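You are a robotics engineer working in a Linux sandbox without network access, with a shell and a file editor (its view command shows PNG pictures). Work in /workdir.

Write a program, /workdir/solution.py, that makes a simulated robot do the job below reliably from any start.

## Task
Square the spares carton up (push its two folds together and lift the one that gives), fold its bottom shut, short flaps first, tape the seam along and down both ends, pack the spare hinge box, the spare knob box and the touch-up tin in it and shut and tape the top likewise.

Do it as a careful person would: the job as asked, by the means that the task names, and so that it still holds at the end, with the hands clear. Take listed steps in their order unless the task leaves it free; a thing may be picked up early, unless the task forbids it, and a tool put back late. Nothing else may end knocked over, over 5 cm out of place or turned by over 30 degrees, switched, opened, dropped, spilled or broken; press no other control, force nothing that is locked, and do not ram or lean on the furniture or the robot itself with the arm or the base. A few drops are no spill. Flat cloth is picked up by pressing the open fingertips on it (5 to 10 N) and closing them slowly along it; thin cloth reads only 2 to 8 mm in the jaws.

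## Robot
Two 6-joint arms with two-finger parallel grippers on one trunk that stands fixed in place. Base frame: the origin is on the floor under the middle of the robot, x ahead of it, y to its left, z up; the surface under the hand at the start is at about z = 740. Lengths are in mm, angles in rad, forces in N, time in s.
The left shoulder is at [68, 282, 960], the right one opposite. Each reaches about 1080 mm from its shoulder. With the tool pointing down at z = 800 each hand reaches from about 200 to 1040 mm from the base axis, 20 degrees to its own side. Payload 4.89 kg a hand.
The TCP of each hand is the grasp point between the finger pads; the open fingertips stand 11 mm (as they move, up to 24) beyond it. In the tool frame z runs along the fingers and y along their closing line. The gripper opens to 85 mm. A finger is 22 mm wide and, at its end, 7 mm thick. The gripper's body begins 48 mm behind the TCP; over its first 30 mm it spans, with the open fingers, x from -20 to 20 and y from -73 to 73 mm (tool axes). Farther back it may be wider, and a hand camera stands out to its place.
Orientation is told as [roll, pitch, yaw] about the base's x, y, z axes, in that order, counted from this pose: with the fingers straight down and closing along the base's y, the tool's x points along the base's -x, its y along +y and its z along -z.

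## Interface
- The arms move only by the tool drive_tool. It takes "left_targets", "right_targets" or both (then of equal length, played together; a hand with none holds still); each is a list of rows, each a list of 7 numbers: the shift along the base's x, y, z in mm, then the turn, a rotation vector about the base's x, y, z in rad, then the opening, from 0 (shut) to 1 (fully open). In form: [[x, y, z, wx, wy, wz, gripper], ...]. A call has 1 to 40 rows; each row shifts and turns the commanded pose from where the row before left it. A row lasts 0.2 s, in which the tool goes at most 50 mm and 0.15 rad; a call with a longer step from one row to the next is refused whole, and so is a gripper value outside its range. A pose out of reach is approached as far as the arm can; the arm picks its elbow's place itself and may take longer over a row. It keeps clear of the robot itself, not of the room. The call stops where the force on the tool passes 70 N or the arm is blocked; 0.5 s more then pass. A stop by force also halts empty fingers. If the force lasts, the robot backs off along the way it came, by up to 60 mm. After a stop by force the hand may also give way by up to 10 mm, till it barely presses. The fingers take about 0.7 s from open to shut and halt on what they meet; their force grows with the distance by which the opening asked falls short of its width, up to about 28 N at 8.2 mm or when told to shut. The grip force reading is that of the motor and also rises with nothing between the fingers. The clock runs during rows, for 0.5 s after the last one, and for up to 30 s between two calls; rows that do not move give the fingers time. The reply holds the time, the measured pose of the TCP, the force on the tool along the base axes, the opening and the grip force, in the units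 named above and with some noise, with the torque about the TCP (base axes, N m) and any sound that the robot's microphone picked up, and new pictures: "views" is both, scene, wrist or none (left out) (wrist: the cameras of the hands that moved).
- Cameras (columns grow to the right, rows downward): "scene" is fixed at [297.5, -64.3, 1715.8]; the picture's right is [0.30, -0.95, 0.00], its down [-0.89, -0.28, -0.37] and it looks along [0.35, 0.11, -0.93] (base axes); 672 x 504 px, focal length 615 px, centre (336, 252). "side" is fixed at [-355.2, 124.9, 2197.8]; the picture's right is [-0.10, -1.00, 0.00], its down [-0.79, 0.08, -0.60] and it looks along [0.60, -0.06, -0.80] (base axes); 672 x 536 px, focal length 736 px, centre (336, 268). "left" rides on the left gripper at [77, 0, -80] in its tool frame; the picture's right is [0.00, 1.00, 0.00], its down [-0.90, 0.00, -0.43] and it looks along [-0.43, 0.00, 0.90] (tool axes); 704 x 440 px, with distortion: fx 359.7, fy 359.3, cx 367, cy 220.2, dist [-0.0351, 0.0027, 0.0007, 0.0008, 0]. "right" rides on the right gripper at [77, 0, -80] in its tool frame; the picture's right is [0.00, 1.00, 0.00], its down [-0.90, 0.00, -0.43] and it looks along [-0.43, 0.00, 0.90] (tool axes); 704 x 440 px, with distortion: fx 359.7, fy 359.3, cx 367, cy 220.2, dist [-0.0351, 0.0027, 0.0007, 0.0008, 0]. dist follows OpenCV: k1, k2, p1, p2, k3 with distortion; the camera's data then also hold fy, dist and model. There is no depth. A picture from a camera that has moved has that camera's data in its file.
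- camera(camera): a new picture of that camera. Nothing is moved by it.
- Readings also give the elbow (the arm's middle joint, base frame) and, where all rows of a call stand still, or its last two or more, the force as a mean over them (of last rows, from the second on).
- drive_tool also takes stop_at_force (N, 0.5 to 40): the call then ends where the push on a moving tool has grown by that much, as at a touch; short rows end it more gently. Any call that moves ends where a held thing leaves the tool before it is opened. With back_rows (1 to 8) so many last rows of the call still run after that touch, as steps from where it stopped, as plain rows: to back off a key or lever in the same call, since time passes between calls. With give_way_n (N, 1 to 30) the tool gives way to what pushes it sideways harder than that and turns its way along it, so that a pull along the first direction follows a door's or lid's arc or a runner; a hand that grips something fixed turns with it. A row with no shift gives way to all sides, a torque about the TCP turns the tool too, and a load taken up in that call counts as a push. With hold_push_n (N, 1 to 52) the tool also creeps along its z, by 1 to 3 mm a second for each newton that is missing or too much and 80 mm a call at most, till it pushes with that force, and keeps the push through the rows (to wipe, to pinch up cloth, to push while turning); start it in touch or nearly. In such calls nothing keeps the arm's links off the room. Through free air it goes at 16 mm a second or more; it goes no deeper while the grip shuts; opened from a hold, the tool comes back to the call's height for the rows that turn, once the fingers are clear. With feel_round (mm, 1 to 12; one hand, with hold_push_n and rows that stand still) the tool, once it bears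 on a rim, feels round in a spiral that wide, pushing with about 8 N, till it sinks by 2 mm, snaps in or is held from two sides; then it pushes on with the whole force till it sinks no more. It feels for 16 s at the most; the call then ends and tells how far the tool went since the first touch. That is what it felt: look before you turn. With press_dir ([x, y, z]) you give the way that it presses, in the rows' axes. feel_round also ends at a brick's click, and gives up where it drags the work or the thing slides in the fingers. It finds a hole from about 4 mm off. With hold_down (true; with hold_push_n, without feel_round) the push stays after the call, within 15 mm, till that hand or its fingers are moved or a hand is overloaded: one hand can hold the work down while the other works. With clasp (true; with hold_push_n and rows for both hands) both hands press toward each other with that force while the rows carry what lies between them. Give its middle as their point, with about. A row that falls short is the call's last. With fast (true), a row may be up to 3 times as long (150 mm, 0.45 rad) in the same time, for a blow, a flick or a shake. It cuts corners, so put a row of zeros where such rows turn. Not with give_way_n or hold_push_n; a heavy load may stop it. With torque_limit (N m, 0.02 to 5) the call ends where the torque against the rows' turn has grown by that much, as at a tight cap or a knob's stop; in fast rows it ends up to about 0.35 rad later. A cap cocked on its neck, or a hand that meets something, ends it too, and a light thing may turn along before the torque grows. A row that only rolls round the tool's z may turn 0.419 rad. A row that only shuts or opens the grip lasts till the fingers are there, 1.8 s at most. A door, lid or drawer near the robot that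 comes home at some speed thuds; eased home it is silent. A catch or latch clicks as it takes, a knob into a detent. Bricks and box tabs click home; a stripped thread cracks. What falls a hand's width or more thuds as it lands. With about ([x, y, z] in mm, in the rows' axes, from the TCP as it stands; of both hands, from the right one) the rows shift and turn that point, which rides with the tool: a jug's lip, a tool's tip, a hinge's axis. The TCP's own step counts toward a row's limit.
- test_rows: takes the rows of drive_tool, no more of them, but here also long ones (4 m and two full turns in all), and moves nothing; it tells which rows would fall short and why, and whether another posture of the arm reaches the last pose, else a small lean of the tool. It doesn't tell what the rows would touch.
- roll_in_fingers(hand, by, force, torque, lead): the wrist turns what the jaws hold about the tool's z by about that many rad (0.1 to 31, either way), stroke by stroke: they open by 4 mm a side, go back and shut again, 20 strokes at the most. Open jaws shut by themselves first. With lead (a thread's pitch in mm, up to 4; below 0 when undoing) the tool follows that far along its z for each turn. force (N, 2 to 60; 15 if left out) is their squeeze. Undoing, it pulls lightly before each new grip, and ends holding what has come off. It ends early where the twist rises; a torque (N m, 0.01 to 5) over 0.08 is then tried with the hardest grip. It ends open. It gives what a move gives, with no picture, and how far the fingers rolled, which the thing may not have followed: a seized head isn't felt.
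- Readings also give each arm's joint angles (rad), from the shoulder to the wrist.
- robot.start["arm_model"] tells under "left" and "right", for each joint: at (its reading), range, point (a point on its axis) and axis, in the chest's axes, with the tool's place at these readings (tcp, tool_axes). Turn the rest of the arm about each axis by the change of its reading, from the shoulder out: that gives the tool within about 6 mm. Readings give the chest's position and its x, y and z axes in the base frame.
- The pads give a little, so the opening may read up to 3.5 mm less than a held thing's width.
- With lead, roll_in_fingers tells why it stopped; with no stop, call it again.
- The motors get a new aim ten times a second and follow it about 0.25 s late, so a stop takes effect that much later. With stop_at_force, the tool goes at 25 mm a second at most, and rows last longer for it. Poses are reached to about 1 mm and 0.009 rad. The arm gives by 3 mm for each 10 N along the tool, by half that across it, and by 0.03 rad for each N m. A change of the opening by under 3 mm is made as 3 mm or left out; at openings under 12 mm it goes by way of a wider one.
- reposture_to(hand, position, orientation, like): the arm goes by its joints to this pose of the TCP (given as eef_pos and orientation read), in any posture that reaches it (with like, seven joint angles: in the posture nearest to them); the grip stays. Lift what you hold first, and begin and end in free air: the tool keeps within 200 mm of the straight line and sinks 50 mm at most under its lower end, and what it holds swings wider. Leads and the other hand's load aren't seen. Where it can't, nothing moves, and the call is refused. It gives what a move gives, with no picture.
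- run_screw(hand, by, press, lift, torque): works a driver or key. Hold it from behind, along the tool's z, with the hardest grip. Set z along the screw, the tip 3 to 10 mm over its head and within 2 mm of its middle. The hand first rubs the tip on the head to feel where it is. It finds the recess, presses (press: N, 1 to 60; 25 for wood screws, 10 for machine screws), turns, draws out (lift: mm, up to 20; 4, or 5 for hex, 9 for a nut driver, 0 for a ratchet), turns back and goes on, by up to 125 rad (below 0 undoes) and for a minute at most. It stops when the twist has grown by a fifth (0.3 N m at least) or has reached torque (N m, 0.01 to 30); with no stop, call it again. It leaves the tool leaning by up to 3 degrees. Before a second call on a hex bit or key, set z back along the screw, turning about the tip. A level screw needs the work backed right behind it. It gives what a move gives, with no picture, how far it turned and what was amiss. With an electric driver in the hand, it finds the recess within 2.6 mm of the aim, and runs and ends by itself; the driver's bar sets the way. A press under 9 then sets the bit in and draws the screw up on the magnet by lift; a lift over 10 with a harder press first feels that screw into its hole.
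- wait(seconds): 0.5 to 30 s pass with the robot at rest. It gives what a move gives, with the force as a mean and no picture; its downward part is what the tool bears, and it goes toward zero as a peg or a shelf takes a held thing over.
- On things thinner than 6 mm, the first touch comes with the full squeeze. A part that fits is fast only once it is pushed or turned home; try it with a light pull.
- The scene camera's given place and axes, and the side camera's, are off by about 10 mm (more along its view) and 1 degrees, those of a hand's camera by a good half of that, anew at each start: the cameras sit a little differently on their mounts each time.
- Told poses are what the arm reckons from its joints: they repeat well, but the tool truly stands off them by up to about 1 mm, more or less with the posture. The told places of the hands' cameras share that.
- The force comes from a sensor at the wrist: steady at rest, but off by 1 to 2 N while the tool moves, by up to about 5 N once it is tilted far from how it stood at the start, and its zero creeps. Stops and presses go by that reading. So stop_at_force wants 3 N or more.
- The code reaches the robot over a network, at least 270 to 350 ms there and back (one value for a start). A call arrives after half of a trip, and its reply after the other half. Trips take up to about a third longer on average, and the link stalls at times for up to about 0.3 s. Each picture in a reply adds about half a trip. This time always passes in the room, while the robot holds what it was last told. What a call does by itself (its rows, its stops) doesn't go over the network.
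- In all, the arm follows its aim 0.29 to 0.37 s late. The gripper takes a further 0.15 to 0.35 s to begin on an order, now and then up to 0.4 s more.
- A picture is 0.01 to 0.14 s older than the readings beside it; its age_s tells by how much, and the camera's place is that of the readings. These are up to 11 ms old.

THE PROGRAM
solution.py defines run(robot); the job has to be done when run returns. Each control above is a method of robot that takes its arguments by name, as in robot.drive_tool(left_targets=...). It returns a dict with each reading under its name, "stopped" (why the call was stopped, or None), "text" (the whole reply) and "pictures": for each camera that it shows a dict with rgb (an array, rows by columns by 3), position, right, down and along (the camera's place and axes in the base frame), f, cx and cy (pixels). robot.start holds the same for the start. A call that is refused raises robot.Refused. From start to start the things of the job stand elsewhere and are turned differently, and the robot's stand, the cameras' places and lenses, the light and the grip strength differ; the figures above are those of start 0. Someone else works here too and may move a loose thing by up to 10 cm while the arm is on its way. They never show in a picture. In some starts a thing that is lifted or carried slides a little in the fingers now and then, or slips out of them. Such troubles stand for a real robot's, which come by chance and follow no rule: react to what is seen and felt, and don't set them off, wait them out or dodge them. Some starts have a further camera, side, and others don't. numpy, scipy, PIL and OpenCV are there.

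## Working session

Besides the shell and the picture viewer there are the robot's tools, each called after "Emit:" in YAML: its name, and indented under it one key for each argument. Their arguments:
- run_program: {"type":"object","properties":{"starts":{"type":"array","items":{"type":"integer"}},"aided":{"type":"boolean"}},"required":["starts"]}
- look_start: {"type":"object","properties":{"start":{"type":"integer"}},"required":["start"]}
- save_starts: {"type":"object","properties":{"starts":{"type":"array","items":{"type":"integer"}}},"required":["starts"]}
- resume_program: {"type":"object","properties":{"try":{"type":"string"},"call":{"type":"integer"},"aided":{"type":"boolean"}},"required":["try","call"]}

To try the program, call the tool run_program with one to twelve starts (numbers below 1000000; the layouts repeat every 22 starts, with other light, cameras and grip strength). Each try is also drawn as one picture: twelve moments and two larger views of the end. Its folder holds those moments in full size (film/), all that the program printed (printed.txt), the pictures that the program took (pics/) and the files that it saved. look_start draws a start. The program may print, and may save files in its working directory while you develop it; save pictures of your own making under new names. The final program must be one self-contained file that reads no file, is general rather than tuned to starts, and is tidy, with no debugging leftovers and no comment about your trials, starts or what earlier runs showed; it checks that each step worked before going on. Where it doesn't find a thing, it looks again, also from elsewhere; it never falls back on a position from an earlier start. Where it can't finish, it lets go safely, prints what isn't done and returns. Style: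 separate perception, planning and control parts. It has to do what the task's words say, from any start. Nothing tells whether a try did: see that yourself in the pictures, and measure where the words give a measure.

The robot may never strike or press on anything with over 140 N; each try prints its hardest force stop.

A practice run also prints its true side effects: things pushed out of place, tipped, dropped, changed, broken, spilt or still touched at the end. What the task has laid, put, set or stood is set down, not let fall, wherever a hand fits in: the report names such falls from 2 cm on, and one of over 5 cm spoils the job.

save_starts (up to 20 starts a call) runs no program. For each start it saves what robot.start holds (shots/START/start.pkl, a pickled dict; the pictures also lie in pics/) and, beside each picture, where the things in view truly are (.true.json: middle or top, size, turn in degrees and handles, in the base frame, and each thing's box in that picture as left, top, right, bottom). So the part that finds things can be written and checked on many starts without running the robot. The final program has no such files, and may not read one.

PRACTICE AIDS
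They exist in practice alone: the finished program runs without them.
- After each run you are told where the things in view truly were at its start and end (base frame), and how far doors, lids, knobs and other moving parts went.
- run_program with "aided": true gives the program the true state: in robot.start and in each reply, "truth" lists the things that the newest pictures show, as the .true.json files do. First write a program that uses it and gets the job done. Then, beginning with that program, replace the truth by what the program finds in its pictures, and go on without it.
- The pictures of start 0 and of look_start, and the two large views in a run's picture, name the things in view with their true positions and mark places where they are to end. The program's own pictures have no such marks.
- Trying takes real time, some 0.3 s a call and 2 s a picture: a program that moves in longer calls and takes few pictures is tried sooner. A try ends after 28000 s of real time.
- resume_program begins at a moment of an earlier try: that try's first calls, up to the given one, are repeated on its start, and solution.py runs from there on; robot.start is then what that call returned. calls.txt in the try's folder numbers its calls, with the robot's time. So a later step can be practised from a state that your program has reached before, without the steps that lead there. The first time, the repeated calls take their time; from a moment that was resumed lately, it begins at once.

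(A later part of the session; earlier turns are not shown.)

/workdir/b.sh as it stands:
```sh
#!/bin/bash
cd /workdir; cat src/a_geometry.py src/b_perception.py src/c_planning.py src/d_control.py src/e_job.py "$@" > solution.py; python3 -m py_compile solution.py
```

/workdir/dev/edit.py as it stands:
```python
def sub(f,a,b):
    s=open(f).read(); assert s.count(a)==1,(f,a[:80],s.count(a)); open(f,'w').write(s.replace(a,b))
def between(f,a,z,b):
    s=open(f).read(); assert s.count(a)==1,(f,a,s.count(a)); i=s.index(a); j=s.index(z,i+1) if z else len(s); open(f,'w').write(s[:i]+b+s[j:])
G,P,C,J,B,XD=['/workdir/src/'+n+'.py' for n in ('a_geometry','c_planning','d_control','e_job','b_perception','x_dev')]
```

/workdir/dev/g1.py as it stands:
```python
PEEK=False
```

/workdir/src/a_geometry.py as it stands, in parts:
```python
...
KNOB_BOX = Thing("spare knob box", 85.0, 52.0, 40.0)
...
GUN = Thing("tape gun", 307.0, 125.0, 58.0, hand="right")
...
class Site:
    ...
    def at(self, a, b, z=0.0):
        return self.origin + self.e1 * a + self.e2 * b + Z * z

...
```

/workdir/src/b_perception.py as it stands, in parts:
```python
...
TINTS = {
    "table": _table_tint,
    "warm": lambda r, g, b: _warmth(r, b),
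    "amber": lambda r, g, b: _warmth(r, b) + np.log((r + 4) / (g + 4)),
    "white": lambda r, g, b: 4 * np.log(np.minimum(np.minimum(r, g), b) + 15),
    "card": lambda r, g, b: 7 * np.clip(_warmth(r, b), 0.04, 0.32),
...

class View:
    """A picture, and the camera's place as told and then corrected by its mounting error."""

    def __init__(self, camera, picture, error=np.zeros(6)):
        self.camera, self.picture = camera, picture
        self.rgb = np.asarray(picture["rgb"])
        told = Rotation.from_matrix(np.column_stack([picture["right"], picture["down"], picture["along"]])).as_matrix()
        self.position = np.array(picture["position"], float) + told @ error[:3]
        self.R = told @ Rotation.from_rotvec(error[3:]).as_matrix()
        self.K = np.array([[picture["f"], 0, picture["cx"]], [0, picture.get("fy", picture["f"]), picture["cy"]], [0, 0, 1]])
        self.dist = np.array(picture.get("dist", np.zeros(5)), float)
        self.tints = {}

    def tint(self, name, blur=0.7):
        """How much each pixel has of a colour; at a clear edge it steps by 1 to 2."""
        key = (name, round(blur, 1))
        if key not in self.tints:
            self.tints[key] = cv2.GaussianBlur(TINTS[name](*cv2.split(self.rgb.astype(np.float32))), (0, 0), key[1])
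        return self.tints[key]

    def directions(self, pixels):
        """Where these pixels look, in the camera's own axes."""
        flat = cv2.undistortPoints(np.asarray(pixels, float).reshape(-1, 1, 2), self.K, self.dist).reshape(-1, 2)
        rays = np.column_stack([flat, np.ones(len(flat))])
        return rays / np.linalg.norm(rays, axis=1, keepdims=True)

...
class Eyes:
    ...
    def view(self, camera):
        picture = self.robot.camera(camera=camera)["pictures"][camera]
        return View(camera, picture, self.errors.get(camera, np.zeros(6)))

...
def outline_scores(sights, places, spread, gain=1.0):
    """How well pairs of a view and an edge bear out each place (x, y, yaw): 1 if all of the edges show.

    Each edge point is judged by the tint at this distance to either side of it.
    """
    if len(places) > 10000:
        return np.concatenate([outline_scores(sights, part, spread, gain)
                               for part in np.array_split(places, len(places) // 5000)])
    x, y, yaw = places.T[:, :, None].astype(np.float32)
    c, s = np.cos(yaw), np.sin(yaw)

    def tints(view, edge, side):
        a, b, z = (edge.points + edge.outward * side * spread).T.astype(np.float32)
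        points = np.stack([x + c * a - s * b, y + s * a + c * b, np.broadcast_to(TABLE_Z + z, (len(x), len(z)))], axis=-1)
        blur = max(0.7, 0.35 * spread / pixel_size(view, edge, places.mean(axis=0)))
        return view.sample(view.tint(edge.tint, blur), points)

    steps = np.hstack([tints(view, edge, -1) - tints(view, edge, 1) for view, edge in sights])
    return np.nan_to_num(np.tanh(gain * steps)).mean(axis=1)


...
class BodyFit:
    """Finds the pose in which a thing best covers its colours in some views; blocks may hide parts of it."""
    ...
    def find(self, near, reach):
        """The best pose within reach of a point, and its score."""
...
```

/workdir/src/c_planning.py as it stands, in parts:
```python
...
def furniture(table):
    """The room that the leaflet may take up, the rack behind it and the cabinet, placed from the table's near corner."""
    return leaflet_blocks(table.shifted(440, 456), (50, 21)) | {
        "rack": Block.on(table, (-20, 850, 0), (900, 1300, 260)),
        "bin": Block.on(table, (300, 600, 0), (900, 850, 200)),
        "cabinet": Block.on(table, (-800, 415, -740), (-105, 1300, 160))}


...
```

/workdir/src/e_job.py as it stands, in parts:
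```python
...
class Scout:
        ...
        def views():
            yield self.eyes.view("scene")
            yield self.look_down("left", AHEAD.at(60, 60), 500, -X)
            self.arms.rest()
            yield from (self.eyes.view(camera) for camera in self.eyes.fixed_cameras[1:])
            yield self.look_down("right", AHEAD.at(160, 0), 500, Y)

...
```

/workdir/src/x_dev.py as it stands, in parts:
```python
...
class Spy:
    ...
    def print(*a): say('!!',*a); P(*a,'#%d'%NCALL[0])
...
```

```bash
cd /workdir && (timeout 400 python3 /tmp/t8.py 0 > /tmp/o1 & timeout 400 python3 /tmp/t8.py 21 > /tmp/o2; wait); cat /tmp/o1 /tmp/o2 | cut -c1-250
```

```text
0 flat [791 131]  | lean0 w23 -> [819 206] up[0. 0. 1.] lean0 23/124 1s
<NOLEVEL>0 flip [683 153]  | lean11 w23 -> [819 206] up[-0.8 -0.6  0. ] lean81 49/292 2s | lean50 w23 -> [819 206] up[0. 0. 1.] lean56 18/231 0s
<NOLEVEL>0 flip [699 163]  | lean22 w23 -> [820 207] up[-0.8 -0.6  0. ] lean73 24/212 1s | lean57 w23 -> [820 207] up[0. 0. 1.] lean45 18/201 0s
0 E3 [758 163]  | lean45 w23 -> [819 207] up[0. 0. 1.] lean68 19/237 0s
0 E3 [764 144]  | lean57 w23 -> [819 206] up[0. 0. 1.] lean45 21/201 1s
0 E1 [652 152]  | lean18 w54 -> [839 149] up[0.1 0.5 0.9] lean62 22/181 1s
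<NOLEVEL>0 E2 [674 180]  | lean3 w54 -> [839 149] up[ 0.2 -0.5  0.9] lean60 28/213 1s
0 hinge box [0. 1. 0.] out [-100  185]  | lean0 w40 -> [130 250] up[0.  0.7 0.7] lean47 13/152 1s
0 hinge box [-0. -0. -1.] out [-20 165]  NONE 1s
0  knob box [1. 0. 0.] out [-209  200]  | lean11 w52 -> [ 89 289] up[0.3 0.  1. ] lean64 17/136 1s
0 ch-up tin [1. 0. 0.] out [-225  195]  | lean11 w52 -> [ 89 289] up[0.5 0.  0.9] lean49 15/109 2s
0 ch-up tin [-0. -0. -1.] out [-57 178]  | lean0 w52 -> [169 249] up[ 0.  0. -1.] lean0 25/221 18s | lean34 w52 -> [169 249] up[1. 0. 0.] lean56 41/215 4s | lean0 w52 -> [169 249] up[0.7 0.  0.7] lean47 11/95 1s
0 hinge box [0. 0. 1.] in [ 3 -2]  | lean11 w54 -> [130 130] up[0. 0. 1.] lean11 17/220 0s
0 hinge box [0. 1. 0.] in [22 23]  | lean0 w40 -> [129 169] up[0.  0.7 0.7] lean47 18/236 0s
0  knob box [-0. -0. -1.] in [-34  32]  | lean23 w52 -> [130 170] up[-1.  0.  0.] lean68 28/257 1s | lean22 w52 -> [129 169] up[0. 0. 1.] lean68 18/133 1s
0 ch-up tin [1. 0. 0.] in [ 1 27]  | lean0 w42 -> [170 130] up[0.7 0.  0.7] lean47 18/233 1s
0 ch-up tin [1. 0. 0.] in [60 23]  NONE 2s
0 ch-up tin [0. 0. 1.] in [-58  35]  | lean11 w52 -> [170 129] up[0. 0. 1.] lean11 22/223 1s
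21 flat [786 131]  | lean11 w23 -> [770 149] up[0. 0. 1.] lean11 21/122 1s
<NOLEVEL>21 flip [614 153]  | lean0 w23 -> [820 207] up[-0.8 -0.6  0. ] lean90 90/459 3s | lean50 w54 -> [820 207] up[-0.4 -0.3  0.9] lean71 14/157 1s
<NOLEVEL>21 flip [640 163]  | lean11 w23 -> [820 207] up[-0.8 -0.6  0. ] lean81 52/212 3s | lean50 w54 -> [820 207] up[-0.4 -0.3  0.9] lean71 14/157 1s
21 E3 [733 163]  | lean45 w23 -> [820 207] up[0. 0. 1.] lean68 19/237 0s
21 E3 [742 144]  | lean57 w23 -> [820 207] up[0. 0. 1.] lean45 21/201 0s
21 E1 [566 152]  | lean5 w54 -> [820 207] up[0.1 0.5 0.9] lean60 22/192 1s
<NOLEVEL>21 E2 [600 180]  | lean19 w54 -> [820 207] up[ 0.2 -0.5  0.9] lean62 38/178 1s
21 hinge box [0. 1. 0.] out [-49 178]  | lean0 w40 -> [ 90 330] up[0.  0.7 0.7] lean47 13/152 1s
21 hinge box [-0. -0. -1.] out [  6 161]  NONE 1s
21  knob box [1. 0. 0.] out [-126  188]  | lean22 w52 -> [ 89 289] up[0.3 0.  1. ] lean53 17/133 1s
21 ch-up tin [1. 0. 0.] out [-138  183]  | lean0 w52 -> [ 90 290] up[0.3 0.  1. ] lean75 52/306 3s
21 ch-up tin [-0. -0. -1.] out [-19 172]  | lean11 w52 -> [130 289] up[ 0.  0. -1.] lean11 46/141 18s | lean34 w52 -> [129 289] up[1. 0. 0.] lean56 45/215 4s | lean11 w52 -> [129 290] up[0.3 0.  1. ] lean64 15/154 1s
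21 hinge box [0. 0. 1.] in [ 3 -2]  | lean11 w54 -> [ 90 329] up[0. 0. 1.] lean11 18/220 1s
21 hinge box [0. 1. 0.] in [22 23]  | lean0 w40 -> [ 89 329] up[0.  0.7 0.7] lean47 18/236 0s
21  knob box [-0. -0. -1.] in [-34  32]  | lean23 w52 -> [ 89 289] up[-1.  0.  0.] lean68 23/257 1s | lean22 w52 -> [ 90 330] up[0. 0. 1.] lean68 23/193 1s
21 ch-up tin [1. 0. 0.] in [ 1 27]  | lean0 w42 -> [130 290] up[0.7 0.  0.7] lean47 18/233 1s
21 ch-up tin [1. 0. 0.] in [60 23]  NONE 2s
21 ch-up tin [0. 0. 1.] in [-58  35]  | lean11 w52 -> [129 290] up[0. 0. 1.] lean11 22/223 1s
```

```bash
cd /workdir && ./b.sh src/x_dev.py dev/g1.py && rm -rf src_ctx8 && cp -r src src_ctx8
```

```text
(no output)
```

Emit:
run_program:
  starts: [135,136,137,138,139,140,142,143,147,148,150,153]
  aided: true

```text
start 135: the simulator could not run this start; take another

start 136: the simulator could not run this start; take another

start 137: the simulator could not run this start; take another

start 138: the simulator could not run this start; take another

start 139: the simulator could not run this start; take another

start 140: the simulator could not run this start; take another

start 142: the simulator could not run this start; take another

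start 143: the simulator could not run this start; take another

start 147: the simulator could not run this start; take another

start 148: the simulator could not run this start; take another

start 150: the simulator could not run this start; take another

start 153: the simulator could not run this start; take another
```

```bash
cd /workdir; ls -t runs | head -5; ls runs/048* 2>/dev/null | head; df -h /workdir | tail -1; du -sh runs; free -g | head -2
```

```text
048_start139
048_start153
048_start136
048_start135
048_start143
runs/048_start135:
pics
printed.txt
solution.py

runs/048_start136:
pics
printed.txt
solution.py

/dev/vda        252G  4.7G   77G   6% /
2.8G	runs
               total        used        free      shared  buff/cache   available
Mem:               3           0           3           0           0           3
```

```bash
cd /workdir && for d in runs/048_*; do echo $d $(ls $d/pics | wc -l) $(wc -c < $d/printed.txt); done; cat runs/048_start135/printed.txt | head; ls -la --time-style=full-iso runs/048_start135 runs/048_start135/pics | head -30
```

```text
runs/048_start135 42 0
runs/048_start136 42 0
runs/048_start137 42 0
runs/048_start138 42 0
runs/048_start139 42 0
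runs/048_start140 42 0
runs/048_start142 42 0
runs/048_start143 42 0
runs/048_start147 42 0
runs/048_start148 42 0
runs/048_start150 42 0
runs/048_start153 42 0
runs/048_start135:
total 152
drwxr-xr-x  4 agent agent   4096 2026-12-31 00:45:15.301199335 +0000 .
drwxr-xr-x 85 agent agent   4096 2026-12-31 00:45:18.213199204 +0000 ..
drwxr-xr-x  2 agent agent   4096 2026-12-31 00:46:23.569196269 +0000 .link
drwxr-xr-x  2 agent agent   4096 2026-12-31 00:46:23.506021705 +0000 pics
-rw-r--r--  1 agent agent      0 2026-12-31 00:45:15.263897885 +0000 printed.txt
-rw-r--r--  1 agent agent 137890 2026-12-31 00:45:14.940275845 +0000 solution.py

runs/048_start135/pics:
total 9612
drwxr-xr-x 2 agent agent   4096 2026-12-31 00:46:23.506021705 +0000 .
drwxr-xr-x 4 agent agent   4096 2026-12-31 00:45:15.301199335 +0000 ..
-rw-r--r-- 1 agent agent    271 1970-01-01 00:00:00.000000000 +0000 000_left.json
-rw-r--r-- 1 agent agent 441235 1970-01-01 00:00:00.000000000 +0000 000_left.png
-rw-r--r-- 1 agent agent    273 1970-01-01 00:00:00.000000000 +0000 000_right.json
-rw-r--r-- 1 agent agent 451624 1970-01-01 00:00:00.000000000 +0000 000_right.png
-rw-r--r-- 1 agent agent    196 1970-01-01 00:00:00.000000000 +0000 000_scene.json
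-rw-r--r-- 1 agent agent 509770 1970-01-01 00:00:00.000000000 +0000 000_scene.png
-rw-r--r-- 1 agent agent    196 1970-01-01 00:00:00.000000000 +0000 000_side.json
-rw-r--r-- 1 agent agent 598452 1970-01-01 00:00:00.000000000 +0000 000_side.png
-rw-r--r-- 1 agent agent    196 1970-01-01 00:00:00.000000000 +0000 004_scene.json
-rw-r--r-- 1 agent agent 516589 1970-01-01 00:00:00.000000000 +0000 004_scene.png
-rw-r--r-- 1 agent agent    268 1970-01-01 00:00:00.000000000 +0000 007_left.json
-rw-r--r-- 1 agent agent 439906 1970-01-01 00:00:00.000000000 +0000 007_left.png
-rw-r--r-- 1 agent agent    274 1970-01-01 00:00:00.000000000 +0000 009_left.json
-rw-r--r-- 1 agent agent 441628 1970-01-01 00:00:00.000000000 +0000 009_left.png
-rw-r--r-- 1 agent agent    274 1970-01-01 00:00:00.000000000 +0000 012_left.json
-rw-r--r-- 1 agent agent 433150 1970-01-01 00:00:00.000000000 +0000 012_left.png
-rw-r--r-- 1 agent agent    279 1970-01-01 00:00:00.000000000 +0000 015_left.json
```

```bash
cd /workdir && cat > /tmp/e6.py <<'E'
exec(open('/workdir/dev/edit.py').read())
sub(B,'''        self.tints = {}

''','''
''')
between(B,'''        key = (name, round(blur, 1))''','''    def directions''','''        return tint_image(self, name, round(blur, 1))

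''')
sub(B,'''class View:''','''@functools.lru_cache(maxsize=44)
def tint_image(view, name, blur):
    if blur:
        return cv2.GaussianBlur(tint_image(view, name, 0), (0, 0), blur)
    return TINTS[name](*cv2.split(view.rgb.astype(np.float32)))


class View:''')
sub(B,'''    if len(places) > 10000:
        return np.concatenate([outline_scores(sights, part, spread, gain)
                               for part in np.array_split(places, len(places) // 5000)])''','''    if len(places) > 4000:
        return np.concatenate([outline_scores(sights, part, spread, gain)
                               for part in np.array_split(places, len(places) // 2000)])''')
E
python3 /tmp/e6.py; cat >> /tmp/t34.py <<'E'
f=BodyFit(KNOB_BOX,views[:4],list(furniture(table).values())); mem('fit init'); print(f.find(table.at(200,150),300)[1]); mem('find')
del f
f=BodyFit(GUN,views,list(furniture(table).values())); mem('fit init'); print(f.find(table.at(400,300),700)[1]); mem('find')
E
python3 /tmp/t34.py
```

```text
import cpu 0.9 peak 95 MB now 95
['s', 'l', 'l', 'l', 'l', 'l', 'l', 'l', 'l', 'l', 'l', 'r', 'r', 'r', 'r', 'r', 'r']
load cpu 0.2 peak 113 MB now 114
table 0.58 cpu 0.6 peak 137 MB now 124
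table 0.41 cpu 0.7 peak 148 MB now 138
calibrate cpu 11.5 peak 213 MB now 155
corner 0.45 cpu 0.1 peak 213 MB now 160
leaflet 0.40 cpu 1.4 peak 219 MB now 193
spare hinge box 0.76 cpu 11.9 peak 225 MB now 193
spare knob box 0.75 cpu 10.9 peak 225 MB now 193
touch-up tin 0.66 cpu 2.3 peak 225 MB now 198
tape gun 0.92 cpu 15.4 peak 225 MB now 193
carton 0.42 cpu 4.7 peak 225 MB now 204
fit init cpu 0.5 peak 225 MB now 204
0.48854982604638514
find cpu 4.9 peak 238 MB now 238
fit init cpu 1.9 peak 238 MB now 238
0.46851253622850203
find cpu 30.0 peak 289 MB now 269
```

```bash
cd /workdir && ./b.sh src/x_dev.py dev/g1.py && rm -rf src_ctx8 runs/048_* && cp -r src src_ctx8
```

```text
(no output)
```

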